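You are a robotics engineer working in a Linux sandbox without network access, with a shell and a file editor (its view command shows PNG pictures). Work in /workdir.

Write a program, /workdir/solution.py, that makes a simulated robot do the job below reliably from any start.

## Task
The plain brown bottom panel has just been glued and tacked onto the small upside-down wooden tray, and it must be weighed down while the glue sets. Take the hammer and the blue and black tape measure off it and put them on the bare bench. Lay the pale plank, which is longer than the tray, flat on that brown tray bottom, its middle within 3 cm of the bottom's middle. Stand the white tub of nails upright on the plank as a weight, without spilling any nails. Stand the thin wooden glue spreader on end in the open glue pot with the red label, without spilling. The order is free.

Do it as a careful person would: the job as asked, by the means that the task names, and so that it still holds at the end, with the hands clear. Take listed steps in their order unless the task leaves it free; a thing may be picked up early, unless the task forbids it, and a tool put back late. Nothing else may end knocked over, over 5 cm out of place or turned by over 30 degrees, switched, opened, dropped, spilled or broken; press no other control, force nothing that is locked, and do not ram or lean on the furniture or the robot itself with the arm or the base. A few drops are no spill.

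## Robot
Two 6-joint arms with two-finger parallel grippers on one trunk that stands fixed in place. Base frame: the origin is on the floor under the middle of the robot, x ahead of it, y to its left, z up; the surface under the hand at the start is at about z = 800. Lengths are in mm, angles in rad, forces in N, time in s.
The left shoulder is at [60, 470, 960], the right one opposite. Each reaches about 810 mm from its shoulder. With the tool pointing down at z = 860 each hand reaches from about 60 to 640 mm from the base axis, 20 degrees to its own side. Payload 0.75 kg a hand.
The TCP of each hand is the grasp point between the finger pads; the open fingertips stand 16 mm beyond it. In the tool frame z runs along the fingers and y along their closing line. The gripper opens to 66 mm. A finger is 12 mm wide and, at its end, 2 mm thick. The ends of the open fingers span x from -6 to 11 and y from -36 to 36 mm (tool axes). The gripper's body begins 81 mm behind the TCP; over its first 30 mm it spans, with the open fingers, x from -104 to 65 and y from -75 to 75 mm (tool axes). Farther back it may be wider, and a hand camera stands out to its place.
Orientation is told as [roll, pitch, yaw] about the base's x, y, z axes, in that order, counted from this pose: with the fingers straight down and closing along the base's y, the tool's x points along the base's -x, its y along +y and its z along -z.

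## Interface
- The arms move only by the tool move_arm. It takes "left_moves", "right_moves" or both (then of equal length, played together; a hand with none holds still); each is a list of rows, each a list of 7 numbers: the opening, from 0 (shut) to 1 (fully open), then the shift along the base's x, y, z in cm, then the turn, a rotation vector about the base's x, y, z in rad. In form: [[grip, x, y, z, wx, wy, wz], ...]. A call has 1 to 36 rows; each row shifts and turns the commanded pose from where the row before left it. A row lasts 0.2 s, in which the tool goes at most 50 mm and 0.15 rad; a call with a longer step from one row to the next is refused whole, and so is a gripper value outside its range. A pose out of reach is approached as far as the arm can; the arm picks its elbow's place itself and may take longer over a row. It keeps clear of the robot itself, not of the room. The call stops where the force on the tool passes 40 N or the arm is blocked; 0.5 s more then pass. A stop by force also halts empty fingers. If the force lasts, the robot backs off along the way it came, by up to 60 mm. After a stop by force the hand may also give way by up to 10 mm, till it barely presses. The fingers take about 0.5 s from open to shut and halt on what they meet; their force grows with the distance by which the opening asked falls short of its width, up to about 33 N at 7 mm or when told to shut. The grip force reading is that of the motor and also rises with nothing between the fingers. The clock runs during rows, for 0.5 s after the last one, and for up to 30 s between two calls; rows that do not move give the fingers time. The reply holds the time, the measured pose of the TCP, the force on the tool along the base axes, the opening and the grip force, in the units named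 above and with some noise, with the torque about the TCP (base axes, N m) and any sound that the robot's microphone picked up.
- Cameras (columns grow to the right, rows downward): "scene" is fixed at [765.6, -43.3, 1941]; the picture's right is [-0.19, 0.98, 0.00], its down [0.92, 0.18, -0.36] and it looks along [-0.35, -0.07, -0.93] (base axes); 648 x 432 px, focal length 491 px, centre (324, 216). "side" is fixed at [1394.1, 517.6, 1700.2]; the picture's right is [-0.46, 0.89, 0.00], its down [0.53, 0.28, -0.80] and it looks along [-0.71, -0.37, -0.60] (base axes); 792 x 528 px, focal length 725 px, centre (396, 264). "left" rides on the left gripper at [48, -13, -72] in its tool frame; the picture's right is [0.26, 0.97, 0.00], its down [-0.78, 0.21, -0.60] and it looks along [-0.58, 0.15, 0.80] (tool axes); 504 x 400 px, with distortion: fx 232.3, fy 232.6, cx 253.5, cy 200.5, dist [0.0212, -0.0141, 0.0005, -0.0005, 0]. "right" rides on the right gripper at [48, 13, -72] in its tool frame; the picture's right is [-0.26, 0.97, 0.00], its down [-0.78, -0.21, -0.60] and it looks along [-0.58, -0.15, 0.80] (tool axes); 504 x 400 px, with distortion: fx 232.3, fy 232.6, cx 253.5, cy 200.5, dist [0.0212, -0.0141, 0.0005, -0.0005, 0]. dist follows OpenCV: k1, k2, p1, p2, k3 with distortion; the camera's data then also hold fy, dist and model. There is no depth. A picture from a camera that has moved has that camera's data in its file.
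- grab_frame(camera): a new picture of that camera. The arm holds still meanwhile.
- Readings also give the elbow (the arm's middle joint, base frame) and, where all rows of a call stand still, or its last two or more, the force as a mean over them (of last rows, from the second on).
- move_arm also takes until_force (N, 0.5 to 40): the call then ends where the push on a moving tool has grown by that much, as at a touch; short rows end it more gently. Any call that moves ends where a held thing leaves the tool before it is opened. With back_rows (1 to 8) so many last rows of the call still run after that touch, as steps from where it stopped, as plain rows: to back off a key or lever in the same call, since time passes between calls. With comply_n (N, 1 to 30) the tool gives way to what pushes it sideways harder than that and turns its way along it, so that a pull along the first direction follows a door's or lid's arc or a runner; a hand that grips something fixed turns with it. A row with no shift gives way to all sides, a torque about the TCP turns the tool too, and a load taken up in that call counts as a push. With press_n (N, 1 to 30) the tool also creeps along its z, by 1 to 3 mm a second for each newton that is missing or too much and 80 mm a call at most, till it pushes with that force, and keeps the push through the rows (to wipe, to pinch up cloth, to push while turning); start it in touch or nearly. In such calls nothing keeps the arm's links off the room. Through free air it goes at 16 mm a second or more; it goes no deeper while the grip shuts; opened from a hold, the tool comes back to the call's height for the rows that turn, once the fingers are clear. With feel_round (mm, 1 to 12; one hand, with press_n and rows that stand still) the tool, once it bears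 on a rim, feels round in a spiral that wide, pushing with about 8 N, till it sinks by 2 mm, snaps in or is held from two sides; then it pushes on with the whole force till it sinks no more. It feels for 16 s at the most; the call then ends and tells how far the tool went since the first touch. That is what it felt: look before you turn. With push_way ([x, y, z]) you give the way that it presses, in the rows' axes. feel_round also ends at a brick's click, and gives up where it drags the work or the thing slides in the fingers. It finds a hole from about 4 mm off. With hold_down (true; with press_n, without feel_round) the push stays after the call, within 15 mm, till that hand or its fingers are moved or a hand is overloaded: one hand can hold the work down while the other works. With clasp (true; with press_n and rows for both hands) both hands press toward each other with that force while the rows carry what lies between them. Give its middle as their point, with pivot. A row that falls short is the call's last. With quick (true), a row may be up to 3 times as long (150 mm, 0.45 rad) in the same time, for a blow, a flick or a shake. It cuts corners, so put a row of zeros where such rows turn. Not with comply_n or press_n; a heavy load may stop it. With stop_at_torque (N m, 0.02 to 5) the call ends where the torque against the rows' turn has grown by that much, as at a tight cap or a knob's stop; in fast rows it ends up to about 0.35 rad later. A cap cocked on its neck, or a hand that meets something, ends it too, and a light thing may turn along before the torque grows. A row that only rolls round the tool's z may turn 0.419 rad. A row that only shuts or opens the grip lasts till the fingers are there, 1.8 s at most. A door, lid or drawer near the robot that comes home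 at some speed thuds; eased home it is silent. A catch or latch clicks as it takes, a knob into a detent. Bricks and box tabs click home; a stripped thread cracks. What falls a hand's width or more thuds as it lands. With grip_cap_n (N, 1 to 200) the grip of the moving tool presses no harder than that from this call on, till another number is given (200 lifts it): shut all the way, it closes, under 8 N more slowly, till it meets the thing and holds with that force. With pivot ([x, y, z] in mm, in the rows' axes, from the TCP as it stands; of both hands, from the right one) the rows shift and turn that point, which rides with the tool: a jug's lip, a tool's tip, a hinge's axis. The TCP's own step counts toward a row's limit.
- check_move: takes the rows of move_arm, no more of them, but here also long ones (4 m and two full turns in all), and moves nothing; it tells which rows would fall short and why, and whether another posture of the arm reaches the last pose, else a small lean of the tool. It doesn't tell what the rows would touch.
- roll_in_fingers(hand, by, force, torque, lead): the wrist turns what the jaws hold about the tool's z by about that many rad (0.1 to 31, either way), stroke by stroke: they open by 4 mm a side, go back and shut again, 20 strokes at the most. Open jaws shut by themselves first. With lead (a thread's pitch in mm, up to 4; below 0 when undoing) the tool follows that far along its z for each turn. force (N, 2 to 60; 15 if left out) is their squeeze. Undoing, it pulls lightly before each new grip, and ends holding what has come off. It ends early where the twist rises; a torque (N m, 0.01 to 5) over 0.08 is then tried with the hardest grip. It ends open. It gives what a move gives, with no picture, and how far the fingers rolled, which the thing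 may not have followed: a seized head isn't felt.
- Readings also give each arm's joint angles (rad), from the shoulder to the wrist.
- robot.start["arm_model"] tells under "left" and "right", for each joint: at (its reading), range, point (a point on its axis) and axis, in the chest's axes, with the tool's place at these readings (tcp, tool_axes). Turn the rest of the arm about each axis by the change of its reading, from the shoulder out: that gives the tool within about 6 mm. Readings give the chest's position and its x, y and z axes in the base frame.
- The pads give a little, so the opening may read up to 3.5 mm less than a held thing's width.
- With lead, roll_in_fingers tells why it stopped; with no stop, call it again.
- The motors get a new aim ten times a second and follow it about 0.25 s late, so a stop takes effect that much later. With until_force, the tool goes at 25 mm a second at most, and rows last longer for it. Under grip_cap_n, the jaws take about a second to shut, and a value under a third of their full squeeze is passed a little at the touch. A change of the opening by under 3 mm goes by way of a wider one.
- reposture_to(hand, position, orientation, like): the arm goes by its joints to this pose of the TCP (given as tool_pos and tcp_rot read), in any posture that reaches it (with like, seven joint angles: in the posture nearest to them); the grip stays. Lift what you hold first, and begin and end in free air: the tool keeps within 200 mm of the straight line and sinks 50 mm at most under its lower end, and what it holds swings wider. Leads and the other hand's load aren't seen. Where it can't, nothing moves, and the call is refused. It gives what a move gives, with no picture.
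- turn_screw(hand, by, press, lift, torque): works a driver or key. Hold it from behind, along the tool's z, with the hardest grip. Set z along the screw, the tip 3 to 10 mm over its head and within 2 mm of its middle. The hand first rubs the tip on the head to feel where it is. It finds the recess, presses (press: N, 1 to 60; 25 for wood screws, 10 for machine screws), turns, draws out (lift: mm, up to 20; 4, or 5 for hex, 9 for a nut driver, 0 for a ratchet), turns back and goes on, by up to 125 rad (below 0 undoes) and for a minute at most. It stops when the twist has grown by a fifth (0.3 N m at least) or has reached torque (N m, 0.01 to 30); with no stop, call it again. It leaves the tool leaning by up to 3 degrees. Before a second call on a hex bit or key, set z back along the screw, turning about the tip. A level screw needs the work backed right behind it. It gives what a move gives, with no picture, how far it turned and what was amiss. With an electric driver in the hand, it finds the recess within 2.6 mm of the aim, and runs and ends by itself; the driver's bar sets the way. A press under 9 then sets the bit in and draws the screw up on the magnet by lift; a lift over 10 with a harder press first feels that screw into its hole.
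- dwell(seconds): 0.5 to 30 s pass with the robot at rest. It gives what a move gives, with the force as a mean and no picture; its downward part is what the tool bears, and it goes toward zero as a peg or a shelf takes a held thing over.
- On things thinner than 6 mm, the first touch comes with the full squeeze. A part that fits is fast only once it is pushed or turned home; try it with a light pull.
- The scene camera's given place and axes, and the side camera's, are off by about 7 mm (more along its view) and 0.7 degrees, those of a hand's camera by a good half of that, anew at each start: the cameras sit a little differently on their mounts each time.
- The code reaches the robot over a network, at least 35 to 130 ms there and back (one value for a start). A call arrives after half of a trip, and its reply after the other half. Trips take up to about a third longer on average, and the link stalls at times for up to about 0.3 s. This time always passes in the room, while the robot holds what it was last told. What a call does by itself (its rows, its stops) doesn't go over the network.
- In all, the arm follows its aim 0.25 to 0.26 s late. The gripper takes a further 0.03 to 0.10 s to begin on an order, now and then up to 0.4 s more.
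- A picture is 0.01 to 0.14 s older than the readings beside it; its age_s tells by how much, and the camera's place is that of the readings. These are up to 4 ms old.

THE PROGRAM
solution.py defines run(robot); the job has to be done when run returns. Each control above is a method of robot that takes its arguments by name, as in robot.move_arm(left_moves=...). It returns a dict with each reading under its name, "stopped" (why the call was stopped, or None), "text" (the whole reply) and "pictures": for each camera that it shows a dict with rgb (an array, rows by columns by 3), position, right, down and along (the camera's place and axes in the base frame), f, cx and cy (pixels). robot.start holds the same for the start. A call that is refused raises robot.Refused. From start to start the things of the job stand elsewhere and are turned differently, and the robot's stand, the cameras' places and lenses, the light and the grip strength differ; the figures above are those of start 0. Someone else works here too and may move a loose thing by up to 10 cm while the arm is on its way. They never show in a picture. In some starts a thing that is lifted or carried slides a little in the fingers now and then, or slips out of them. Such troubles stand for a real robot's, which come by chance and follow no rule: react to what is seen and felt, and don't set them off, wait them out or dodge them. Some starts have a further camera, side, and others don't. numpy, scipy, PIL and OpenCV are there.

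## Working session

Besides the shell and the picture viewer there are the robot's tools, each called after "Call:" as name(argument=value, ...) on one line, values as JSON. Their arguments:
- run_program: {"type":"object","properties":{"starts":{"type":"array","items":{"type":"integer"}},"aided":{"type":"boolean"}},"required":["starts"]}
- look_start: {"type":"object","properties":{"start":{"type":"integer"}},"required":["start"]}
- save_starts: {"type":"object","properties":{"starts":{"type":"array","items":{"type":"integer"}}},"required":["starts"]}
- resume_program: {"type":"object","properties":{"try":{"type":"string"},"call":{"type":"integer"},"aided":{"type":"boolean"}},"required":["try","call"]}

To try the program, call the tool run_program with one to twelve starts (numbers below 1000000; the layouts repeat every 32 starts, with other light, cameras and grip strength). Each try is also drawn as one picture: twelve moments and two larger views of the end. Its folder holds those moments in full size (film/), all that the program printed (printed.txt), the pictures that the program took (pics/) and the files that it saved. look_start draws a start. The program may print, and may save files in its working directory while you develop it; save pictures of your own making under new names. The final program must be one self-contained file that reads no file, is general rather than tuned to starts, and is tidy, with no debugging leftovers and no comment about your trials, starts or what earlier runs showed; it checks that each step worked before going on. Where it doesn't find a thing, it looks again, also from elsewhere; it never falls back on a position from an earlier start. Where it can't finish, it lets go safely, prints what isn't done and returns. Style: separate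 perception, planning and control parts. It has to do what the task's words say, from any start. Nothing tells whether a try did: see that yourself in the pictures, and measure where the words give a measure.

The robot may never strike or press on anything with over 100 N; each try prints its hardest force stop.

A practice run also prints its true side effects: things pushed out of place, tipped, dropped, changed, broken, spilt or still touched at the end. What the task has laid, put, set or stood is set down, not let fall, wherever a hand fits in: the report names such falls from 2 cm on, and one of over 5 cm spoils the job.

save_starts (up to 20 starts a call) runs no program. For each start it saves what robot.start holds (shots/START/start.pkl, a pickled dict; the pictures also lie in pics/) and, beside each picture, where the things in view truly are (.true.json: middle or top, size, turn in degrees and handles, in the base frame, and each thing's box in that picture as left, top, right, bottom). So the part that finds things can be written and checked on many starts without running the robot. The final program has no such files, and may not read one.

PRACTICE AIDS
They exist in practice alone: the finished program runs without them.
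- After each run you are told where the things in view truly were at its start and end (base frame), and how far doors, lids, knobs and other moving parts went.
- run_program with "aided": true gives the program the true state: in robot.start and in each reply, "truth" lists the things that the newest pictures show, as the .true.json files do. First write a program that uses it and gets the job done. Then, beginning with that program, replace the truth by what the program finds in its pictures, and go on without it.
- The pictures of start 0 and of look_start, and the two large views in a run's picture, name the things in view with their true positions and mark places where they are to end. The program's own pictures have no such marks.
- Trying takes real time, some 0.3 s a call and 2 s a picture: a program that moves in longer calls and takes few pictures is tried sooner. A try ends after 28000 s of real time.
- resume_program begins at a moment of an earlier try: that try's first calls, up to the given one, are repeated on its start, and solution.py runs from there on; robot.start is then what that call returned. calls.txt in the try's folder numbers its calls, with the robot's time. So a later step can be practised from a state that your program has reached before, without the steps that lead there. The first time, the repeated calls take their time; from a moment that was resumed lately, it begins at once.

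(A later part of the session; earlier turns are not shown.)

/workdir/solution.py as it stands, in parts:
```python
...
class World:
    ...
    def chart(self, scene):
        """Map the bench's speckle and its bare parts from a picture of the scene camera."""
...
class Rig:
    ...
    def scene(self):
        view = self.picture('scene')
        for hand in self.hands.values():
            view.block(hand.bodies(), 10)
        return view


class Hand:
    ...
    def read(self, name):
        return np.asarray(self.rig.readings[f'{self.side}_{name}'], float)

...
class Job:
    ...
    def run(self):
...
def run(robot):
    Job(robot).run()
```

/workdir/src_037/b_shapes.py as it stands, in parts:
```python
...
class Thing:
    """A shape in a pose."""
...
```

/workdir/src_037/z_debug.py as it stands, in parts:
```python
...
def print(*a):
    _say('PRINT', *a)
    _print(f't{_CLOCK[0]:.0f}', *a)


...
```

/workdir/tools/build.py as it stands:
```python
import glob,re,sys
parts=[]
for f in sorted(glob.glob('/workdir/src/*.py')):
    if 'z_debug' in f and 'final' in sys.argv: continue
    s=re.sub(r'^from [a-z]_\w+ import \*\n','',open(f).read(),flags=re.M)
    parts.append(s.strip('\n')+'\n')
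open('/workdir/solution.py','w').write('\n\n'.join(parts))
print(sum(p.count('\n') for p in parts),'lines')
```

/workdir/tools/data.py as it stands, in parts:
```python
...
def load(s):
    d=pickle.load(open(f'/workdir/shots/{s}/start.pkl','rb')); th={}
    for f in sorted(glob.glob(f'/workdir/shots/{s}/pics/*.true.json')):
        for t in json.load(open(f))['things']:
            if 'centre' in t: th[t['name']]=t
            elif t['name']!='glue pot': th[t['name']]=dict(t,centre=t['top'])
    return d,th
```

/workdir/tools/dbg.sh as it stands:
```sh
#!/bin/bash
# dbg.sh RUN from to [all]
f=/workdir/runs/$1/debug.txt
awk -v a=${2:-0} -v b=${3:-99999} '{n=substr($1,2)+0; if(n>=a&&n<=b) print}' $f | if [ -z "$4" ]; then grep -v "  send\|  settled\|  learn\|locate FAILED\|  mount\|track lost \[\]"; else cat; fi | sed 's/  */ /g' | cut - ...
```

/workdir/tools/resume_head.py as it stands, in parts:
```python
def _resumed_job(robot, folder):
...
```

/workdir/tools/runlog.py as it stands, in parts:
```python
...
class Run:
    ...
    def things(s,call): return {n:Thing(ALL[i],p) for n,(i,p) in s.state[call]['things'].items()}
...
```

```bash
cd /workdir && cat src/e_world.py src/i_job.py
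```

```text
from d_hand_view import *


LEAST_SCORE = {'tray': 0.8, 'plank': 1.0, 'nail tub': 1.05, 'tape measure': 0.9, 'hammer': 0.82,
               'glue pot': 0.8, 'glue spreader': 0.85}


class Rating(NamedTuple):
    """What the views say of a thing in a certain place."""
    thing: Thing
    edges: float          # how clearly its outline shows
    weight: float         # how much of its outline is in view, summed over the views
    colours: float        # how well its colours agree; None if they are hidden

    @property
    def surplus(self):
        least = LEAST_SCORE[self.thing.name]
        return self.edges + (least - 0.6 if self.colours is None else self.colours / 2) - least

    @property
    def good(self):
        return self.colours is not None and self.surplus > 0 and self.edges > 0.45 and self.weight > 0.3

    @property
    def doubtful(self):
        return self.surplus < 0.1

    @property
    def merit(self):
        return (self.surplus + 0.25) * self.weight


class World:
    """Where the things of the job are, and where the bench is bare.

    things    the last known place of each thing
    lost      the things that no longer show there
    fallen    the things that slipped from the hand and have not been set down since
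    """

    REGION = np.array([(200, -750), (850, 750)])
    RESTS_ON = {'tape measure': ['tray'], 'hammer': ['tray'], 'plank': ['tray'], 'nail tub': ['plank', 'tray']}
    ROOM_GRID = level_grid((150, -950), (950, 950), 5)

    def __init__(self):
        self.things, self.lost, self.fallen = {}, set(), set()
        self.map = self._backdrop = None
        self._rooms = {}

    def knows(self, *names):
        return all(name in self.things and name not in self.lost for name in names)

    def bodies(self, *but):
        return [body for name, thing in self.things.items() if name not in but for body in thing.bodies]

    def support(self, thing):
        """The thing that another rests on; None for the bench."""
        for base in filter(None, map(self.things.get, self.RESTS_ON.get(thing.name, []))):
            if abs(base.top - thing.place[2]) < 8 and base.covers([thing.middle], 12)[0]:
                return base
        return None

    def gaps_below(self, thing):
        """How far each point of a thing's skin could sink before it meets the bench or another thing."""
        skin = thing.skin
        grounds = [body.top_at(skin) for body in self.bodies(thing.name)]
        return skin[:, 2] - np.max([np.full(len(skin), BENCH), *grounds], 0)

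    def offset(self, name, base):
        """Where a thing's foot is in the frame of the thing that should bear it; None if it rests elsewhere."""
        if not self.knows(name) or base not in self.things or self.support(self.things[name]) is not self.things[base]:
            return None
        return apply(inverse(self.things[base].pose), [self.things[name].place])[0, :2]

    def lies_aside(self, name):
        return self.knows(name) and name not in self.fallen and self.things[name].place[2] < BENCH + 5

    def plank_laid(self):
        offset = self.offset('plank', 'tray')
        return offset is not None and length(offset) < 23 and 'plank' not in self.fallen

    def tub_stands(self):
        offset = self.offset('nail tub', 'plank')
        return offset is not None and (np.abs(offset) < (60, 16)).all() and 'nail tub' not in self.fallen

    def spreader_stands(self):
        return self.knows('glue spreader') and self.things['glue spreader'].shape is SPREADER_IN_POT

    def room(self, name, points):
        """How far points are from the nearest spot that is not bare bench, once the named thing is lifted."""
        return sample(self._rooms[name], (points[..., :2] - self.ROOM_GRID[0, 0, :2])[..., ::-1] / 5)

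    def chart(self, scene):
        """Map the bench's speckle and its bare parts from a picture of the scene camera."""
        self.map = BenchMap(scene, self.bodies())
        if not self.spreader_stands():
            self._backdrop = scene
        pixels = scene.project(self.ROOM_GRID)
        foreign = np.max([scene.looks['odd'], scene.looks['flat'], scene.specks()], 0)
        plain = smooth(sample(foreign, pixels), 0.8) < 0.5
        for name, thing in self.things.items():
            gaps = np.min([body.distance(self.ROOM_GRID + (thing.top - BENCH) * Z) for body in thing.bodies], 0)
            in_view = scene.frames(pixels) & (sample(scene.uncovered(self.bodies(name), 0), pixels) > 0.5)
            bare = in_view & (plain if name in self.fallen else plain | (gaps < 18))
            self._rooms[name] = 5 * cv2.distanceTransform(bare.astype(np.uint8), cv2.DIST_L2, 5)

    def put(self, thing):
        """Note that a thing has been set down. The spreader, once let go of in the pot, may lean any way."""
        upended = thing.shape in SPREADERS and thing.top > BENCH + POT.height
        self.things[thing.name] = Thing(SPREADER_IN_POT, self.things['glue pot'].pose) if upended else thing
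        self.fallen.discard(thing.name)

    def drop(self, name):
        """Note that a thing has fallen out of the hand: it lies somewhere below where it was."""
        level = self.things[name].levelled()
        self.things[name] = Thing(level.shape, raised(level.pose, -self.gaps_below(level).min()))
        self.lost.add(name)
        self.fallen.add(name)

    def track(self, names, views, watched=()):
        """Follow known things to where the views show them, and note as lost those that should show and do not.

        Things that are watched are fitted anew and sought nearby even where they seem to be in place.
        """
        for name in SHAPES:
            if name not in names or not self.knows(name) or self.things[name].shape is SPREADER_IN_POT:
                continue
            known = self._rate(self.things[name], views)
            if known.weight < 0.15 or (name not in watched and known.edges > 0.6):
                continue
            known = self._follow(known, views, 0.03 if name in watched else -0.1)
            self.things[name] = known.thing
            if known.edges < 0.42 and known.weight > 0.4:
                self.lost.add(name)

    def check_pot(self, scene):
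        """Tell if the spreader is in the pot: then the mouth, and little round it, has changed since it was empty."""
        name, put_in = 'glue spreader', self.spreader_stands()
        if put_in or name in self.lost & self.fallen:
            pot = self.things['glue pot']
            mouth, around = (change(self._backdrop, scene, pot.place + ring(*radii, POT.height))
                             for radii in ((0, 30), (42, 54)))
            if mouth - around > (0.15 if put_in else 0.35) and around < 0.45:
                self.things[name] = Thing(SPREADER_IN_POT, pot.pose)
                self.lost.discard(name)
            else:
                self.lost.add(name)

    def find(self, names, views, reach):
        """Seek things within a reach of where they last were, or all over the bench if they are yet unseen."""
        for name in (name for name in SHAPES if name in names):
            last = self.things.get(name)
            found = self._search(name, views, self._around(last, reach) if last else self.REGION)
            if found:
                self.things[name] = found.thing
                self.lost.discard(name)
            elif last:
                self.lost.add(name)

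    def _around(self, thing, reach):
        return np.clip(thing.place[:2] + np.array([[-reach], [reach]]), *self.REGION)

    def _in_front(self, thing):
        """The bodies that may hide a part of a thing."""
        return [body for body in self.bodies(thing.name, *self.lost) if body.high[2] > thing.place[2] + 3]

    def _refit(self, thing, views):
        return fit_resting(views, thing, self._in_front(thing))

    def _rate(self, thing, views):
        bodies = self._in_front(thing)
        colours = [likeness(view, thing, bodies) for view in views if view.trust(thing.place)]
        colours = max((each for each in colours if each is not None), default=None)
        return Rating(thing, *edge_evidence(views, thing, bodies), colours)

    def _follow(self, known, views, leniency):
        """The rating of a resting thing after a new fit; or at another place nearby, if that is clearly better."""
        refitted = self._rate(self._refit(known.thing, views), views)
        if refitted.edges > max(known.edges - leniency, 0.55):
            known = refitted
        other = self._search(known.thing.name, views, self._around(known.thing, 130), known.thing)
        better = other and other.merit > known.merit + 0.06 * known.weight
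        if better and known.colours is None:
            better = other.edges > known.edges + 0.15
        return other if better and (known.doubtful or other.thing.overlaps(known.thing)) else known

    def _shapes(self, name, sought):
        """The ways in which a thing may lie. The spreader gets onto its edge only by a fall."""
        last = self.things.get(name)
        on_edge = (sought and name in self.fallen) or (last and last.shape is SPREADER_ON_EDGE)
        return [shape for shape in SHAPES[name] if on_edge or shape is not SPREADER_ON_EDGE]

    def _guesses(self, name, shapes, views, region):
        supports = [self.things[other] for other in self.RESTS_ON.get(name, []) if other in self.things]
        for view, shape, support in product(views, shapes, [None] + supports):
            low, high = np.clip(region, view.eye[:2] - view.range, view.eye[:2] + view.range)
            if support:
                low = np.maximum(low, support.bodies[0].low[:2] - shape.radius / 2)
                high = np.minimum(high, support.bodies[0].high[:2] + shape.radius / 2)
            if (high - low > 6).all():
                for pose in candidates(view, shape, support.top if support else BENCH, low, high, 4):
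                    yield Thing(shape, pose)
                    if name in self.fallen and shape.radius > 100:
                        yield from self._propped(Thing(shape, pose), view.eye)

    def _propped(self, seen, eye):
        """The ways in which a long thing may lie across or against others, if from an eye it looks like a level one."""
        for weight in seen.shape.balance + np.array([-22, 22]):
            thing = seen
            for _ in range(3):
                place = eye + (seen.place - eye) * (thing.place[2] - eye[2]) / (seen.place[2] - eye[2])
                thing = self._sunk(Thing(seen.shape, frame(thing.pose[:3, :3], place)), weight)
            if thing.leans or abs(thing.place[2] - seen.place[2]) > 5:
                yield thing

    def _sunk(self, thing, weight):
        """A thing let down, and tipped a little, till the point of its axis at which its weight acts lies lowest."""
        pivot = apply(thing.pose, [(weight, 0, 0)])[0]
        levers = np.cross(thing.skin - pivot, Z)[:, :2]
        rise, *tip = linprog((1, 0, 0), -np.c_[np.ones(len(levers)), levers], self.gaps_below(thing),
                             bounds=[(None, None), (-0.25, 0.25), (-0.25, 0.25)]).x
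        return Thing(thing.shape, frame(turn([*tip, 0]), pivot + rise * Z) @ shift(-pivot) @ thing.pose)

    def _slid(self, thing, views):
        """A long thing, moved along itself to where its ends show best."""
        if thing.shape.radius < 100:
            return thing
        bodies = self._in_front(thing)
        slid = [Thing(thing.shape, thing.pose @ shift(step * X)) for step in sorted(range(-105, 106, 7), key=abs)]
        evidence = np.array([edge_evidence(views, each, bodies) for each in slid])
        return slid[np.argmax((evidence[:, 0] - 0.45) * evidence[:, 1])]

    def _search(self, name, views, region, known=None):
        """The rating of the likeliest place of a thing within a region; None if none is good enough."""
        guesses = list(self._guesses(name, self._shapes(name, sought=not known), views, region))
        guesses += [self._slid(known, views)] if known else []
        ratings = [self._rate(self._refit(guess, views), views) for guess in guesses if self._possible(guess, 12)]
        return max((each for each in ratings if each.good and self._possible(each.thing, 7)),
                   key=lambda each: each.merit, default=None)

    def _possible(self, thing, overlap):
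        """Whether a thing is borne by what is under it and runs through none of the things found before it."""
        earlier = filter(self.knows, list(SHAPES)[:list(SHAPES).index(thing.name)])
        if any(body.distance(thing.skin).min() < -overlap for name in earlier for body in self.things[name].bodies):
            return False
        if thing.name in self.fallen:
            return self.gaps_below(thing).min() < overlap
        return thing.place[2] < BENCH + 5 or self.support(thing) is not None
from h_control import *


# ======================================================================================
# The job
# ======================================================================================

class Job:
    """Looks at the bench, does the next open step, and looks again."""

    MOST_TRIES = 7

    def __init__(self, robot):
        self.robot, self.world = robot, World()
        self.rig = Rig(robot, self.world)
        self.hands = list(self.rig.hands.values())
        self.tries, self.searches = Counter(), Counter()

    def run(self):
        for hand in self.hands:
            self.attempt(hand, hand.park)
        while True:
            self.survey()
            name, plan = self.next_move()
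            if plan is None:
                break
            self.tries[name] += 1
            hand = self.rig.hands[plan.side]
            self.attempt(hand, self.transfer, hand, name, plan)
        for words in self.undone():
            print('Not done, or not seen to be done:', words)

    def undone(self):
        world = self.world
        steps = [('the tape measure onto the bare bench', world.lies_aside('tape measure')),
                 ('the hammer onto the bare bench', world.lies_aside('hammer')),
                 ('the plank onto the middle of the tray', world.plank_laid()),
                 ('the nail tub onto the plank', world.plank_laid() and world.tub_stands()),
                 ('the glue spreader into the pot', world.spreader_stands())]
        return [words for words, done in steps if not done]

    def open_moves(self):
        """What could be moved now, and to what goal, in the order of the job."""
        world, tools = self.world, ('tape measure', 'hammer')
        if world.knows('tray'):
            yield from ((name, aside_goal) for name in tools if not world.lies_aside(name))
            if world.plank_laid():
                if not world.tub_stands():
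                    yield 'nail tub', tub_goal
            elif world.knows('plank') and not any(world.offset(name, 'tray') is not None for name in tools):
                if 'nail tub' in world.things and tub_in_the_way(world):
                    yield 'nail tub', aside_goal
                else:
                    yield 'plank', plank_goal
        if world.knows('glue pot') and not world.spreader_stands():
            yield 'glue spreader', pot_goal

    def next_move(self):
        for name, goal_for in self.open_moves():
            if self.world.knows(name) and self.tries[name] < self.MOST_TRIES:
                plan = plan_step([hand.planner for hand in self.hands], self.world.things[name], goal_for)
                if plan:
                    return name, plan
        return None, None

    def survey(self):
        """Bring the world up to date from the scene camera, and from nearby for things that have to be sought."""
        world, scene = self.world, self.rig.scene()
        reach = 220 if world.things else np.inf
        world.check_pot(scene)
        world.track(SHAPES, [scene], SHAPES)
        sought = [name for name in SHAPES if not world.knows(name) and self.searches[name] < self.MOST_TRIES]
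        self.searches.update(sought)
        world.find(sought, [scene], reach)
        world.chart(scene)
        views = [scene]
        for lookouts in LOOKOUTS:
            if sought:
                for hand in self.hands:
                    self.attempt(hand, self.tour, hand, lookouts, views)
                world.find(sought, views, reach)
                world.chart(scene)
                sought = [name for name in sought if not world.knows(name)]

    def tour(self, hand, lookouts, views):
        for lookout in lookouts:
            hand.travel(station(hand.side, *lookout))
            views.append(hand.look())
        hand.park()

    def attempt(self, hand, action, *arguments):
        """Do something with a hand. After a setback, leave the hand empty and parked."""
        for step in (partial(action, *arguments), *[partial(self.recover, hand)] * 3, partial(self.give_up, hand)):
            try:
                return step()
            except (Setback, self.robot.Refused) as reason:
                print('Setback:', reason)

    def recover(self, hand):
        """Put a load aside on the bare bench, and park."""
        hand.rest()
        if hand.load:
            self.deliver(hand, aside_goal)
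        else:
            hand.rise_to(min(hand.pose[2, 3] + 60, BENCH + 150))
        hand.park()

    def give_up(self, hand):
        """Set a load down where it is, and park."""
        if hand.load:
            hand.lower(raised(hand.pose, -self.world.gaps_below(self.world.things[hand.load.name]).min()))
            hand.let_go(HANDLING[hand.load.shape])
        hand.park()

    def transfer(self, hand, name, plan):
        self.pick(hand, name, self.approach(hand, name, plan))
        self.deliver(hand, plan.goal)
        hand.park()

    def approach(self, hand, name, plan):
        """Bring the hand before a thing, planning anew if anything has moved meanwhile. Returns the grasp."""
        world, cost = self.world, plan.cost
        for _ in range(4):
            changed = self.go_before(hand, name, plan.grasp)
            if not changed:
                return plan.grasp
            print('Not where it was:', ', '.join(changed))
            if not world.knows(name):
                hand.planner.failures.append(world.things[name].pose @ plan.grasp)
                break
            plan = best_plan([hand.planner], world.things[name], plan.goal)
            if not plan or plan.cost > cost + 1.5:
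                break
        raise Setback(f'the way to the {name} has to be planned anew')

    def go_before(self, hand, name, grasp):
        """Go to above a grasp and then to just before it. Stops where anything is seen to have moved; returns that."""
        thing = self.world.things[name]
        handling = HANDLING[thing.shape]
        before = handling.away(thing.pose @ grasp, handling.standoff)
        for pose in (hand.planner.highest(before, 90, 0.5), before):
            hand.travel(pose)
            changed = self.changes([hand.look(), self.rig.scene()], [name])
            if changed:
                break
        return changed

    def pick(self, hand, name, grasp):
        """Bring the fingers round a thing and shut them on it; or back off the same way."""
        things, handling = self.world.things, HANDLING[self.world.things[name].shape]
        aim = things[name].pose @ grasp
        hand.set_opening(handling.opening)
        try:
            hand.settle(handling.away(aim, handling.standoff - 16), 2.5)
            self.check_close_up(hand, name)
            hand.go_in(things[name].pose @ grasp, handling)
            self.check_close_up(hand, name)
            hand.take(things[name], grasp)
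        except Setback:
            hand.planner.failures.append(aim)
            hand.let_go(handling)
            raise

    def check_close_up(self, hand, name):
        """With the hand close over a thing and hiding much of it, give way only if it shows in another place.

        The spreader's ends show poorly from there, so a small shift along itself is not believed.
        """
        world, thing = self.world, self.world.things[name]
        world.track([name], [hand.look(), self.rig.scene()])
        world.lost.discard(name)
        seen = world.things[name]
        slide = (thing.middle - seen.middle) @ seen.pose[:3, 0]
        if seen.shape in SPREADERS and abs(slide) < 36:
            world.things[name] = Thing(seen.shape, seen.pose @ shift(slide * X))
        if thing.apart(world.things[name]) > 12:
            raise Setback(f'not where it was: {name}')

    def changes(self, views, watched, held=None):
        """Follow the things in new views; returns those that have moved, and the watched ones that are lost."""
        world = self.world
        before = {name: thing for name, thing in world.things.items() if name != held}
        world.track(before, views, watched)
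        return [name for name, thing in before.items()
                if (name in watched and name in world.lost) or thing.apart(world.things[name]) > 15]

    def deliver(self, hand, goal_for):
        """Set the load down at its goal, and let go of it."""
        goal, placed = self.carry(hand, goal_for)
        pose = placed.pose @ inverse(hand.load.pose)
        hand.settle(raised(pose, goal.hover), 2.5)
        hand.lower(pose)
        if abs(hand.pose[2, 3] - pose[2, 3]) > 42:
            raise Setback(f'the {placed.name} has come down on something else')
        self.world.put(placed)
        hand.let_go(HANDLING[placed.shape], goal.retreat)

    def carry(self, hand, goal_for):
        """Lift the load, take it to above its goal and make sure of both from there. Returns the goal and the place."""
        world, name = self.world, hand.load.name
        height = hand.pose[2, 3] + LIFT
        for _ in range(12):
            try:
                hand.rise_to(height)
                goal = goal_for(world, world.things[name], hand.arm)
                delivery = hand.planner.delivery(hand.pose, hand.load, goal)
                if delivery is None:
                    raise Setback(f'no clear way for the {name}')
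                placed, route = delivery
                hand.follow(route, HANDLING[placed.shape].speed)
            except Stop as reason:
                print('Setback:', reason)
                height, placed = max(height, hand.pose[2, 3] + 10), None
            views = [hand.look(), self.rig.scene()]
            changed = self.changes(views, goal.on if placed else (), name)
            if placed and not world.knows(*goal.on):
                break
            if placed and not changed:
                if goal.on:
                    hand.check_hold(views[0])
                return goal, placed
        raise Setback(f'the place for the {name} cannot be made sure of')


def run(robot):
    Job(robot).run()
```

```bash
cd /workdir && cat src/h_control.py; ls runs | tail -20; W=200 tools/dbg.sh 040_start60925 200 420 | tail -80
```

```text
from g_plan import *


# ======================================================================================
# Control
# ======================================================================================

class Setback(Exception):
    """A step went otherwise than planned."""


class Stop(Setback):
    """The arm stopped short of its aim."""


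class Rig:
    """The robot's two hands and its scene camera."""

    def __init__(self, robot, world):
        self.robot, self.world, self.readings = robot, world, robot.start
        self.hands = {side: Hand(self, side) for side in ('left', 'right')}

    def picture(self, camera):
        return View(self.robot.grab_frame(camera=camera)['pictures'][camera])

    def scene(self):
        view = self.picture('scene')
        for hand in self.hands.values():
            view.block(hand.bodies(), 10)
        return view


class Hand:
    """One arm with its gripper and its camera. Poses are true ones, unless they are called readings."""

    FAST, SLOW = 34.0, 9.0

    def __init__(self, rig, side):
        self.rig, self.world, self.side = rig, rig.world, side
        self.arm = Arm(rig.robot.start, side)
        self.planner = Planner(self.arm, rig.world)
        self.mount = self.given_mount = inverse(self.reading) @ View(rig.robot.start['pictures'][side]).pose
        self.mount_known = False
        self.grip = 1.0
        self.load = self.first_sight = None

    def read(self, name):
        return np.asarray(self.rig.readings[f'{self.side}_{name}'], float)

    @property
    def reading(self):
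        return frame(Rotation.from_euler('xyz', self.read('tcp_rot')).as_matrix() @ TOOL_DOWN, self.read('tool_pos'))

    @property
    def pose(self):
        return self.arm.true(self.reading)

    @property
    def opening(self):
        return float(self.read('opening'))

    @property
    def presses(self):
        """Whether the tool bears down on something by more than the joints' friction can feign."""
        return self.read('contact_force')[2] > 16

    def bodies(self):
        joints = self.arm.links(self.arm.joints(self.pose))[1]
        cube = box(*[(-32, 32)] * 3)
        links = [Solid(np.r_[start + cube, end + cube]) for start, end in (joints[1:3], joints[2:4])]
        return links + [body.at(self.pose) for body in PALM + finger_bodies(self.opening)]

    def hold(self, load):
        """Note what the hand holds, in the tool's frame, and keep the world up to date with it."""
        self.load = load
        if load:
            self.world.things[load.name] = Thing(load.shape, self.pose @ load.pose)

    def send(self, steps):
        """Play steps of the tool with the present grip."""
        rows = [[float(self.grip), *map(float, step[:3] / 10), *map(float, step[3:])] for step in steps]
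        for first in range(0, len(rows), 36):
            self.rig.readings = self.rig.robot.move_arm(**{f'{self.side}_moves': rows[first:first + 36]})
            self.hold(self.load)
            if self.load and self.opening < HANDLING[self.load.shape].width[0]:
                name, self.load = self.load.name, None
                self.world.drop(name)
                raise Setback(f'the {name} slipped out of the fingers')
            if self.rig.readings['stopped'] and np.any(steps):
                raise Stop(f"the {self.side} arm {self.rig.readings['stopped']}")

    def move(self, leg, speed):
        """Go along a leg at a speed in mm a row, gently at its ends and where the arm is stretched."""
        readings = self.arm.reading(leg.path(self.arm, self.pose))
        steps = difference(readings[:-1], readings[1:])
        speeds = np.interp(self.arm.stretch(readings[1:]), (510, 570), (speed, 7))
        clock = np.r_[0, np.cumsum(np.maximum(length(steps[:, :3]), 280 * length(steps[:, 3:])) / speeds + 1e-9)]
        count = int(clock[-1]) + (3 if clock[-1] > 2 else 1)
        paces = np.minimum(np.minimum(np.arange(count), np.arange(count)[::-1]) + 1, 2.5)
        places = np.interp(np.r_[0, np.cumsum(paces)] / paces.sum() * clock[-1], clock, np.arange(len(clock)))
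        index = np.minimum(places.astype(int), len(steps) - 1)
        poses = moved(readings[index], steps[index] * (places - index)[:, None])
        self.send(difference(poses[:-1], poses[1:]))

    def miss(self, pose):
        miss = difference(self.pose, pose)
        return max(length(miss[:3]), 80 * length(miss[3:]))

    def settle(self, pose, tolerance, tries=3):
        """Make up for the soft joints' lag till the tool is within a tolerance of a pose."""
        for _ in range(tries):
            if self.miss(pose) > tolerance and not self.presses:
                self.move(Leg(pose), self.SLOW)
        if self.miss(pose) > 4 * tolerance + 5:
            raise Stop(f'the {self.side} hand fell short of its aim')

    def follow(self, route, speed):
        for leg in route:
            self.move(leg, speed)
            self.settle(leg.end, 6, 1)

    def rest(self):
        self.send(np.zeros((2, 6)))

    def set_opening(self, opening):
        self.grip = opening / FULL_OPENING
        self.rest()

    def look(self):
        """Take a picture, find from the bench in it where the hand truly is, and return the view."""
        view = self.rig.picture(self.side)
        reading = view.pose @ inverse(self.given_mount)
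        if not self.mount_known and self.opening > FULL_OPENING - 2:
            mount = locate_mount(view, self.given_mount, self.opening)
            if mount is not None:
                self.mount, self.mount_known = mount, True
        tool = self.arm.true(reading)
        view.pose = tool @ self.mount
        view.block([body.at(tool) for body in finger_bodies(self.opening + bool(self.load))], 2)
        covariance = self.world.map.locate(view, self.world.bodies(), np.clip(3 * self.arm.doubt(reading), 18, 75))
        if covariance is not None:
            tool = view.pose @ inverse(self.mount)
            lever = np.eye(6)
            lever[:3, 3:] = np.cross(tool[:3, 3] - view.eye, np.eye(3))
            unsure = np.diag((STEP_SCALE * (0 if self.mount_known else 4)) ** 2)
            self.arm.learn(reading, tool, lever @ covariance @ lever.T + unsure)
            view.pose = self.arm.true(reading) @ self.mount
        view.range = 550 * min(1, 4 / self.arm.doubt(reading))
        if self.load:
            self.world.things[self.load.name] = Thing(self.load.shape, self.arm.true(reading) @ self.load.pose)
        return view

    def travel(self, pose):
        """Take the empty hand to a pose in free air."""
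        route = self.planner.route(self.pose, pose, self.opening)
        if route is None:
            raise Setback(f'no clear way for the {self.side} hand')
        self.follow(route, self.FAST)

    def park(self):
        """Take the empty hand to where it hides nothing of the bench."""
        parked = station(self.side, *PARKED)
        route = self.planner.route(self.pose, parked, self.opening) if self.world.things else None
        self.follow(route or self.planner.escape(self.pose, parked), self.FAST)
        self.grip = 1.0

    def go_in(self, pose, handling):
        """From just before a grasp, bring the open fingers round a thing."""
        for distance in (16, 6):
            if not self.presses:
                self.move(Leg(handling.away(pose, distance)), self.SLOW)
        self.settle(pose, 1.5, 2)

    def take(self, thing, grasp):
        """Shut the fingers on a thing, and check by their opening that they have it."""
        least, most = HANDLING[thing.shape].width
        self.set_opening(0)
        if not least < self.opening < most:
            raise Setback(f'the fingers missed the {thing.name}')
        self.hold(Thing(thing.shape, inverse(aligned(thing.shape, grasp))))
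        self.first_sight = self.look() if thing.shape in SPREADERS else None

    def check_hold(self, view):
        """Make sure that the spreader, which has to go into a narrow mouth, still sits as it was taken."""
        if self.first_sight and has_swung(self.first_sight, view, self.mount, self.load):
            self.first_sight = None
            raise Setback('the glue spreader has swung in the fingers')

    def rise_to(self, height):
        """Go straight up, aiming beyond the height by what the arm lags at this reach."""
        if height > self.pose[2, 3] + 3:
            lifted = self.planner.highest(self.pose, height - self.pose[2, 3])
            self.move(Leg(raised(lifted, 0.04 * length((lifted[:3, 3] - self.arm.shoulder)[:2]))), self.SLOW)
            self.settle(lifted, 6, 2)

    def lower(self, pose):
        """Bring the load down towards where the tool has this pose, till the load is borne."""
        for height in (16, 9):
            if not self.presses:
                self.move(Leg(raised(pose, height)), self.SLOW)
        stalls = 0
        for _ in range(40):
            if stalls == 2 or self.presses:
                break
            before = self.pose[2, 3]
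            self.send([-3 * np.r_[Z, 0, 0, 0]])
            stalls = stalls + 1 if before - self.pose[2, 3] < 1.2 else 0
        self.send([5 * np.r_[Z, 0, 0, 0]])

    def take_up_slack(self):
        """After a move down, wind up the shoulder's friction, so that a move up keeps its line from the start."""
        hoisted = self.arm.links(self.arm.joints(self.reading) - (0, 0.02, 0, 0, 0, 0))[0]
        self.send([difference(self.reading, hoisted)] * 2)

    def let_go(self, handling, retreat=0.0):
        """Open the fingers and draw the hand back from between the things."""
        self.load = None
        self.set_opening(handling.opening)
        clear = handling.away(self.pose, handling.standoff + retreat)
        self.take_up_slack()
        self.move(Leg(clear), 1.5 * self.SLOW)
        self.settle(clear, 5, 1)
038_start60481
038_start60518
038_start60555
038_start60592
038_start60629
038_start60666
038_start60703
038_start60740
038_start60777
039_start60814
039_start60851
039_start60888
039_start60925
039_start60962
039_start60999
039_start61036
039_start61073
039_start61110
039_start61147
040_start60925
[209 t379] LOWERED [ 1.6 -2.1 -5.8 -1.1 -1.1 -0.2] nail tub [510. -25. 895.] 45
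[217 t395] PLAN glue spreader pot_goal ('left', 0.9, 'tips', array([-42. , 0. , 4.2]), 'z', array([ 3.4, 0. , -9.4]), 'direct', True)
[237 t424] HELD glue spre [390. 528. 803.] 141 tilt 0.0 TRUE [398.0, 518.0, 805.0] yaw -39.0 tilt 0 z [800.0, 810.0] open 13.5
[237 t424] TAKEN glue spreader open 13.5 grip 33.5
[238 t426] PRINT Setback: the glue spreader slipped out of the fingers
[239 t427] STOPPED stopped in row 2 (left hand): the held thing left the tool; the commanded pose is now the measured one | time_s: 427.0 left_tool_pos: [421.5, 491.5, 840.4] left_tcp_rot: [0.052, -0.
[243 t436] change 0.0
[243 t436] change 0.0
[243 t436] track lost ['glue spreader'] ['tray [508. -22. 826.] 90', 'plank [509. -23. 862.] 90', 'nail tub [509. -23. 899.] 45', 'tape meas [ 428. -235. 833.] 96', 'hammer [ 332. -254. 812.] -84', 'g
[243 t436] find ['glue spre [383. 526. 804.] 142']
[253 t466] find ['glue spre [385. 527. 804.] 142']
[253 t466] PLAN glue spreader pot_goal ('left', 0.9, 'tips', array([-42. , 0. , 4.2]), 'z', array([ 3.4, 0. , -9.4]), 'direct', True)
[271 t487] HELD glue spre [385. 526. 803.] 143 tilt 0.3 TRUE [391.0, 517.0, 805.0] yaw -38.0 tilt 0 z [800.0, 811.0] open 13.2
[271 t487] TAKEN glue spreader open 13.2 grip 33.1
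[272 t489] PRINT Setback: the glue spreader slipped out of the fingers
[273 t490] STOPPED stopped in row 1 (left hand): the held thing left the tool; the commanded pose is now the measured one | time_s: 490.2 left_tool_pos: [416.1, 489.8, 840.4] left_tcp_rot: [0.051, -0.
[277 t499] change 0.0
[277 t499] change 0.0
[277 t499] track lost ['glue spreader'] ['tray [508. -22. 826.] 90', 'plank [509. -24. 862.] 90', 'nail tub [509. -23. 899.] 45', 'tape meas [ 429. -235. 834.] 95', 'hammer [ 332. -255. 812.] -83', 'g
[277 t499] find ['glue spre [378. 527. 808.] 145']
[287 t529] find ['glue spre [379. 529. 804.] 145']
[287 t529] PLAN glue spreader pot_goal ('left', 0.9, 'tips', array([-42. , 0. , 4.2]), 'z', array([ 3.4, 0. , -9.4]), 'direct', True)
[305 t550] HELD glue spre [377. 526. 803.] 145 tilt 0.2 TRUE [384.0, 518.0, 805.0] yaw -36.0 tilt 0 z [800.0, 810.0] open 13.2
[305 t550] TAKEN glue spreader open 13.2 grip 32.9
[312 t565] HELD glue spre [ 381. 338. 1054.] -106 tilt 90.7 TRUE [386.0, 325.0, 1054.0] yaw 82.0 tilt 99 z [951.0, 1157.0] open 13.2
[313 t565] swung False
[322 t577] LOWERED [ 0.2 -1.2 -3.2 -0.5 0.3 -0. ] glue spre [381. 337. 905.] -118
[329 t587] change 0.92
[329 t587] change 0.06
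[329 t587] PRINT cpu 136 calls 330
```

```bash
cd /workdir && sed -n 255,300p runs/039_start60925/calls.txt | cut -c1-160; cat runs/039_start60925/printed.txt; cat tools/edge0.py; ls runs/039_start60925 runs/040_start60925
```

```text
255 535.0 s move_arm
256 536.9 s move_arm
257 537.0 s grab_frame
258 546.6 s move_arm
259 547.6 s move_arm
260 547.7 s grab_frame
261 548.2 s grab_frame
262 550.9 s move_arm
263 551.0 s grab_frame
264 551.4 s grab_frame
265 553.9 s move_arm
266 555.5 s move_arm
267 555.6 s grab_frame
268 555.9 s grab_frame
269 557.0 s move_arm
270 558.0 s move_arm
271 558.8 s move_arm
272 558.9 s grab_frame
273 559.0 s grab_frame
274 560.3 s move_arm
275 560.4 s grab_frame
276 562.5 s move_arm
277 563.6 s move_arm
278 566.7 s move_arm
279 567.7 s move_arm
280 571.5 s move_arm
281 572.6 s move_arm
282 572.7 s grab_frame
283 581.4 s move_arm
284 581.5 s grab_frame
285 585.0 s move_arm
286 585.9 s move_arm
287 586.0 s grab_frame
288 591.6 s move_arm
289 595.1 s move_arm
290 595.2 s grab_frame
291 598.6 s move_arm
292 598.7 s grab_frame
293 604.0 s move_arm
294 612.9 s move_arm
295 613.1 s grab_frame
296 613.6 s grab_frame
297 616.1 s move_arm
298 620.4 s move_arm
299 621.4 s move_arm
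300 621.5 s grab_frame
Setback: the hammer slipped out of the fingers
Setback: the glue spreader slipped out of the fingers
Not where it was: glue spreader
Setback: the way to the glue spreader has to be planned anew
Not where it was: glue spreader
Setback: the way to the glue spreader has to be planned anew
Not where it was: glue spreader
Setback: the way to the glue spreader has to be planned anew
Not where it was: glue spreader
Setback: the way to the glue spreader has to be planned anew
Not where it was: glue spreader
Setback: the way to the glue spreader has to be planned anew
Not where it was: glue spreader
Setback: the way to the glue spreader has to be planned anew
Not done, or not seen to be done: the glue spreader into the pot
from runlog import *
import json
r=Run('040_start60925'); st=r.log[0][2]
d='/workdir/runs/039_start60925/pics/'
def pic(n):
    p=json.load(open(d+n+'.json')); p['rgb']=cv2.imread(d+n+'.png')[...,::-1]; return View(p)
w=World(); last=max(r.state); w.things=r.things(last)
before=[c for c in r.state if r.state[c]['camera']=='scene'][1]
w.things['glue spreader']=r.things(before)['glue spreader']
sc=pic('302_scene'); w.track(SHAPES,[sc],SHAPES); w.lost.add('glue spreader'); w.fallen.add('glue spreader'); w.chart(sc)
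mount=[s['mount'] for s in r.states if s['camera']=='left'][-1]
arm=Arm(st,'left')
def hand(n):
    v=pic(n); ok=w.map.locate(v,w.bodies(),60); tool=v.pose@inverse(mount)
    v.block([b.at(tool) for b in finger_bodies(66)],2); v.range=550; print(n,'located',ok is not None); return v,tool
def show(tag,t,views):
    R=w._rate(t,views); print(tag,'edge' if t.shape is SPREADER_ON_EDGE else 'flat',t.middle.round(),np.degrees(heading(t.pose)).round(1),'edges %.2f w %.2f col %s surplus %.2f'%(R.edges,R.weight,R.colours,R.surplus),[(round(o.clarity(t.pose),2),round(o.weight,2)) for o in outlines(views,t,w._in_front(t))])
def draw(v,t,k=2):
    im=cv2.resize(v.rgb[...,::-1].copy(),None,fx=k,fy=k)
    for p in Outline(v,t,[]).points.reshape(-1,3): cv2.circle(im,tuple(((v.project(apply(t.pose,[p]))[0]+.5)*k).astype(int)),1,(255,0,0),-1)
    return im
if __name__=='__main__':
    n='glue spreader'
    w.find([n],[sc],220); show('scene',w.things[n],[sc]); print(w.lost)
    V=[sc]+[hand(x)[0] for x in ('304_left','307_left')]
    w.find([n],V,220); show('tour',w.things[n],V); t0=w.things[n]
    h,tool=hand('316_left'); s2=pic('317_scene')
    H=Hand.__new__(Hand); j=arm.links(arm.joints(tool))[1]; cube=box(*[(-32,32)]*3)
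    s2.block([Solid(np.r_[a+cube,b+cube]) for a,b in (j[1:3],j[2:4])]+[b.at(tool) for b in PALM+finger_bodies(66)],10)
    show('known',t0,[h,s2]); show('refit',w._refit(t0,[h,s2]),[h,s2])
    w.track([n],[h,s2],[n]); show('tracked',w.things[n],[h,s2]); print(w.lost)
    cv2.imwrite('/workdir/view/f.png',np.hstack([draw(h,t0,3)[:700,400:1100],draw(V[1],t0,3)[:700,500:1200]]))
runs/039_start60925:
calls.txt
film
film.png
pics
printed.txt
solution.py

runs/040_start60925:
calls.txt
debug.txt
film
film.png
log.pkl
pics
printed.txt
solution.py
```

```bash
cd /workdir && python3 tools/build.py && cat tools/resume_head.py >> solution.py && cat >> solution.py <<'EOF'


def _run(robot):
    job = _resumed_job(robot, '040_start60925')
    log, states = pickle.load(open('/workdir/runs/040_start60925/log.pkl', 'rb'))
    scenes = [s for s in states if s['camera'] == 'scene']
    w = job.world
    w.things = {n: Thing(_ALL[i], p) for n, (i, p) in scenes[-1]['things'].items()}
    i, p = scenes[1]['things']['glue spreader']
    w.things['glue spreader'] = Thing(_ALL[i], p)
    w.lost.add('glue spreader'); w.fallen.add('glue spreader')
    w.chart(job.rig.scene())
    job.run()
EOF
tail -30 solution.py; grep -n "class Thing" -A25 src/b_shapes.py src/a_geom.py | head -60
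```

```text
2115 lines
        traceback.print_exc()
        _say(traceback.format_exc())
    print('cpu', round(time.process_time()), 'calls', len(_LOG))
    if 'REPLAY' not in os.environ:
        pickle.dump((_LOG, _STATES), open('log.pkl', 'wb'))
        open('debug.txt', 'w').write('\n'.join(_LINES) + '\n')


def _resumed_job(robot, folder):
    now = robot.start
    first = pickle.load(open(f'/workdir/runs/{folder}/log.pkl', 'rb'))[0][0][2]
    for p in first['pictures'].values():
        p['rgb'] = np.zeros((8, 8, 3), np.uint8)
    robot.start = first
    job = Job(robot)
    job.rig.readings = now
    return job


def _run(robot):
    job = _resumed_job(robot, '040_start60925')
    log, states = pickle.load(open('/workdir/runs/040_start60925/log.pkl', 'rb'))
    scenes = [s for s in states if s['camera'] == 'scene']
    w = job.world
    w.things = {n: Thing(_ALL[i], p) for n, (i, p) in scenes[-1]['things'].items()}
    i, p = scenes[1]['things']['glue spreader']
    w.things['glue spreader'] = Thing(_ALL[i], p)
    w.lost.add('glue spreader'); w.fallen.add('glue spreader')
    w.chart(job.rig.scene())
    job.run()
src/b_shapes.py:30:class Thing:
src/b_shapes.py-31-    """A shape in a pose."""
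src/b_shapes.py-32-
src/b_shapes.py-33-    def __init__(self, shape, pose):
src/b_shapes.py-34-        self.shape, self.pose = shape, pose
src/b_shapes.py-35-        self.name = shape.name
src/b_shapes.py-36-        self.place = pose[:3, 3]
src/b_shapes.py-37-        self.bodies = [body.at(pose) for body in shape.bodies]
src/b_shapes.py-38-        self.middle = apply(pose, [shape.middle])[0]
src/b_shapes.py-39-        self.top = max(body.high[2] for body in self.bodies)
src/b_shapes.py-40-        self.leans = pose[2, 2] < 0.9995
src/b_shapes.py-41-
src/b_shapes.py-42-    @property
src/b_shapes.py-43-    def skin(self):
src/b_shapes.py-44-        return apply(self.pose, self.shape.skin)
src/b_shapes.py-45-
src/b_shapes.py-46-    def apart(self, other):
src/b_shapes.py-47-        """How far the thing is from where another one of its kind is, turning counted in."""
src/b_shapes.py-48-        if other.shape is not self.shape:
src/b_shapes.py-49-            return np.inf
src/b_shapes.py-50-        turned = wrapped(heading(other.pose) - heading(self.pose), self.shape.period) if self.shape.period else 0
src/b_shapes.py-51-        lever = length(self.shape.corners - self.shape.middle).max() / 2
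src/b_shapes.py-52-        return length(other.middle - self.middle) + abs(turned) * lever
src/b_shapes.py-53-
src/b_shapes.py-54-    def levelled(self):
src/b_shapes.py-55-        """The thing turned level about its middle."""
```

Call:
resume_program(try="039_start60925", call=281, aided=true)

```text
start 60925: the program ran to its end; ended at 677 s after 57 calls; force stops 0; side effects: none; picture: runs/041_start60925/film.png
truly, at the start (base frame, mm): tape measure middle [452.0, -87.0, 885.0], turned 99.0 degrees; concrete bench top [930.0, 60.0, 800.0], turned 90.0 degrees; hammer middle [535.0, -79.0, 863.0], turned 90.0 degrees; plank middle [332.0, 60.0, 810.0], turned 90.0 degrees; tray bottom middle [510.0, -31.0, 849.0], turned 90.0 degrees; nail tub middle [512.0, 190.0, 827.0], turned -93.0 degrees; glue spreader middle [398.0, 519.0, 805.0], turned -38.0 degrees; glue pot top [387.0, 330.0, 804.0], turned -118.0 degrees; glue pot middle [387.0, 330.0, 858.0], turned -118.0 degrees; tray frame middle [510.0, -31.0, 823.0], turned 90.0 degrees; glue pot lid middle [650.0, 450.0, 805.0], turned 90.0 degrees
truly, at the end (base frame, mm): tape measure middle [430.0, -242.0, 833.0], turned 99.0 degrees; concrete bench top [930.0, 60.0, 800.0], turned 90.0 degrees; hammer middle [326.0, -267.0, 811.0], turned 87.0 degrees; plank middle [512.0, -30.0, 862.0], turned 90.0 degrees; tray bottom middle [510.0, -31.0, 849.0], turned 90.0 degrees; nail tub middle [511.0, -31.0, 899.0], turned -50.0 degrees; glue spreader middle [396.0, 350.0, 905.0], turned 62.0 degrees; glue pot top [387.0, 330.0, 804.0], turned -118.0 degrees; timber block middle [350.0, 800.0, 822.0], turned 95.0 degrees; short slat middle [300.0, -950.0, 806.0], turned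 86.0 degrees; sanding block middle [310.0, -570.0, 815.0], turned 98.0 degrees; short slat middle [370.0, -955.0, 806.0], turned 93.0 degrees
t677 cpu 32 calls 58
```

```bash
cd /workdir && W=260 tools/dbg.sh 041_start60925 0 400
```

```text
[6 t577] change 0.0
[6 t577] change 0.0
[6 t577] track lost ['glue spreader'] ['tray [508. -22. 826.] 90', 'plank [510. -22. 862.] 90', 'nail tub [509. -23. 899.] 45', 'tape meas [ 428. -234. 834.] 95', 'hammer [ 330. -259. 812.] -93', 'glue pot [382. 339. 858.] 0', 'glue spre [392. 529. 804.] 143']
[6 t577] find ['glue spre [404. 508. 808.] 140']
[16 t608] find ['glue spre [405. 507. 808.] 141']
[16 t608] PLAN glue spreader pot_goal ('left', 0.9, 'tips', array([-42. , 0. , 4.2]), 'z', array([ 3.4, 0. , -9.4]), 'direct', True)
[33 t638] HELD glue spre [400. 508. 808.] 140 tilt 0.2 TRUE [408.0, 496.0, 809.0] yaw -41.0 tilt 90 z [799.0, 820.0] open 6.6
[33 t638] TAKEN glue spreader open 6.6 grip 33.2
[38 t652] HELD glue spre [ 378. 339. 1052.] -164 tilt 91.1 TRUE [383.0, 333.0, 1054.0] yaw 21.0 tilt 88 z [950.0, 1158.0] open 6.6
[39 t652] swung False
[50 t666] LOWERED [ 0.8 -2. -4.5 -1.2 -0.1 0.3] glue spre [383. 336. 904.] -85
[57 t677] change 0.76
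[57 t677] change 0.06
[57 t677] PRINT cpu 32 calls 58
```

View /workdir/runs/041_start60925/film.png

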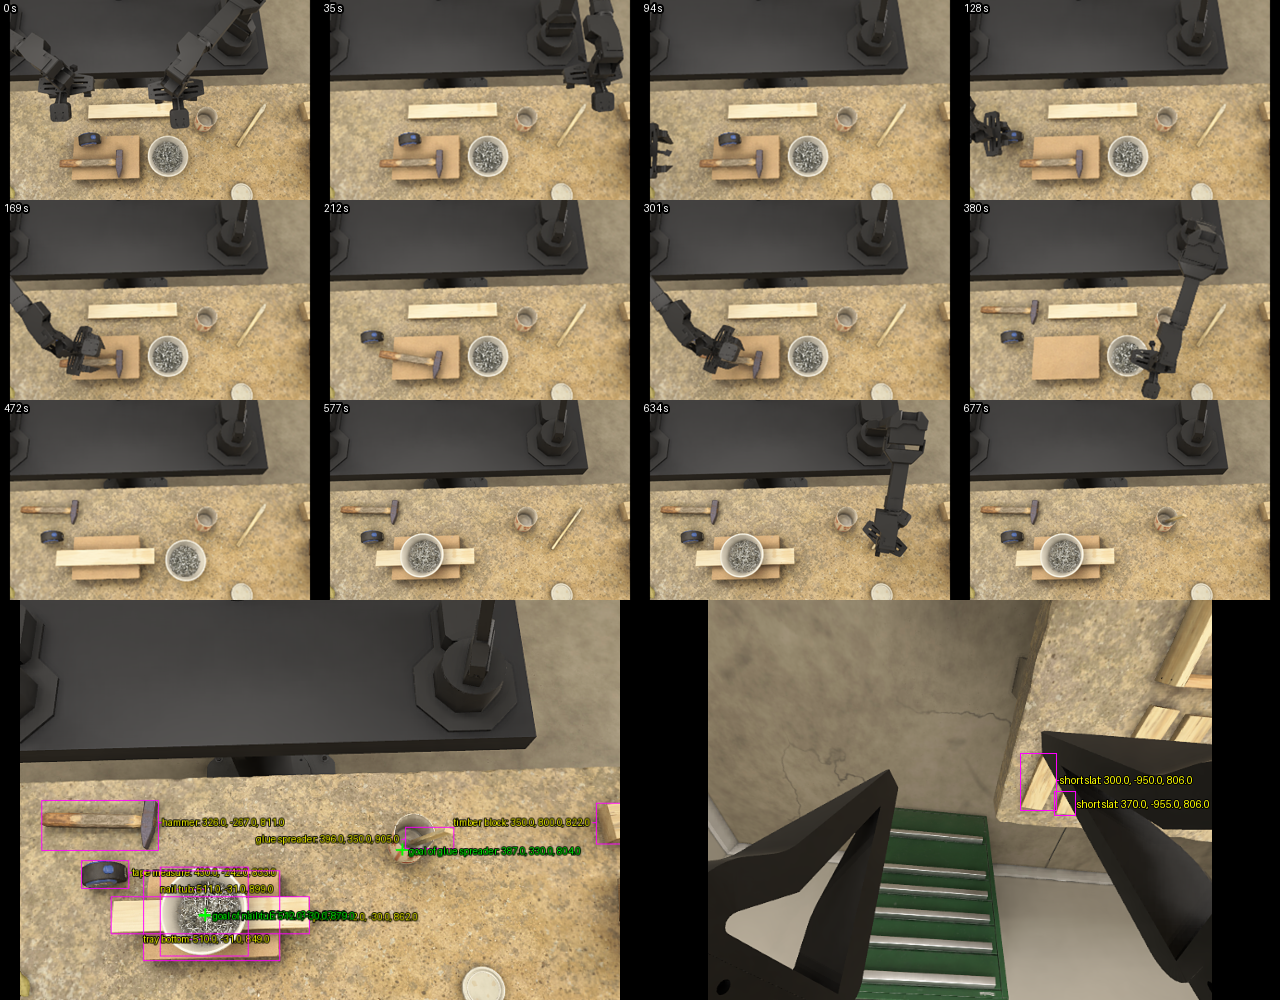

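```bash
cd /workdir && python3 tools/build.py final && awk 'length>120' solution.py | wc -l && python3 -c "import ast;ast.parse(open('solution.py').read())" && grep -n "pickle\|open(\|truth\|debug" solution.py; md5sum solution.py; cp solution.py solution_042.py.bak; rm -rf src_042; cp -r src src_042; python3 -c "print([70016+37*k for k in range(32)], sorted((70016+37*k)%32 for k in range(32)))"
```

```text
2004 lines
0
f53ef5f7f7d93a3cb7bfb8a7d3439e50  solution.py
[70016, 70053, 70090, 70127, 70164, 70201, 70238, 70275, 70312, 70349, 70386, 70423, 70460, 70497, 70534, 70571, 70608, 70645, 70682, 70719, 70756, 70793, 70830, 70867, 70904, 70941, 70978, 71015, 71052, 71089, 71126, 71163] [0, 1, 2, 3, 4, 5, 6, 7, 8, 9, 10, 11, 12, 13, 14, 15, 16, 17, 18, 19, 20, 21, 22, 23, 24, 25, 26, 27, 28, 29, 30, 31]
```

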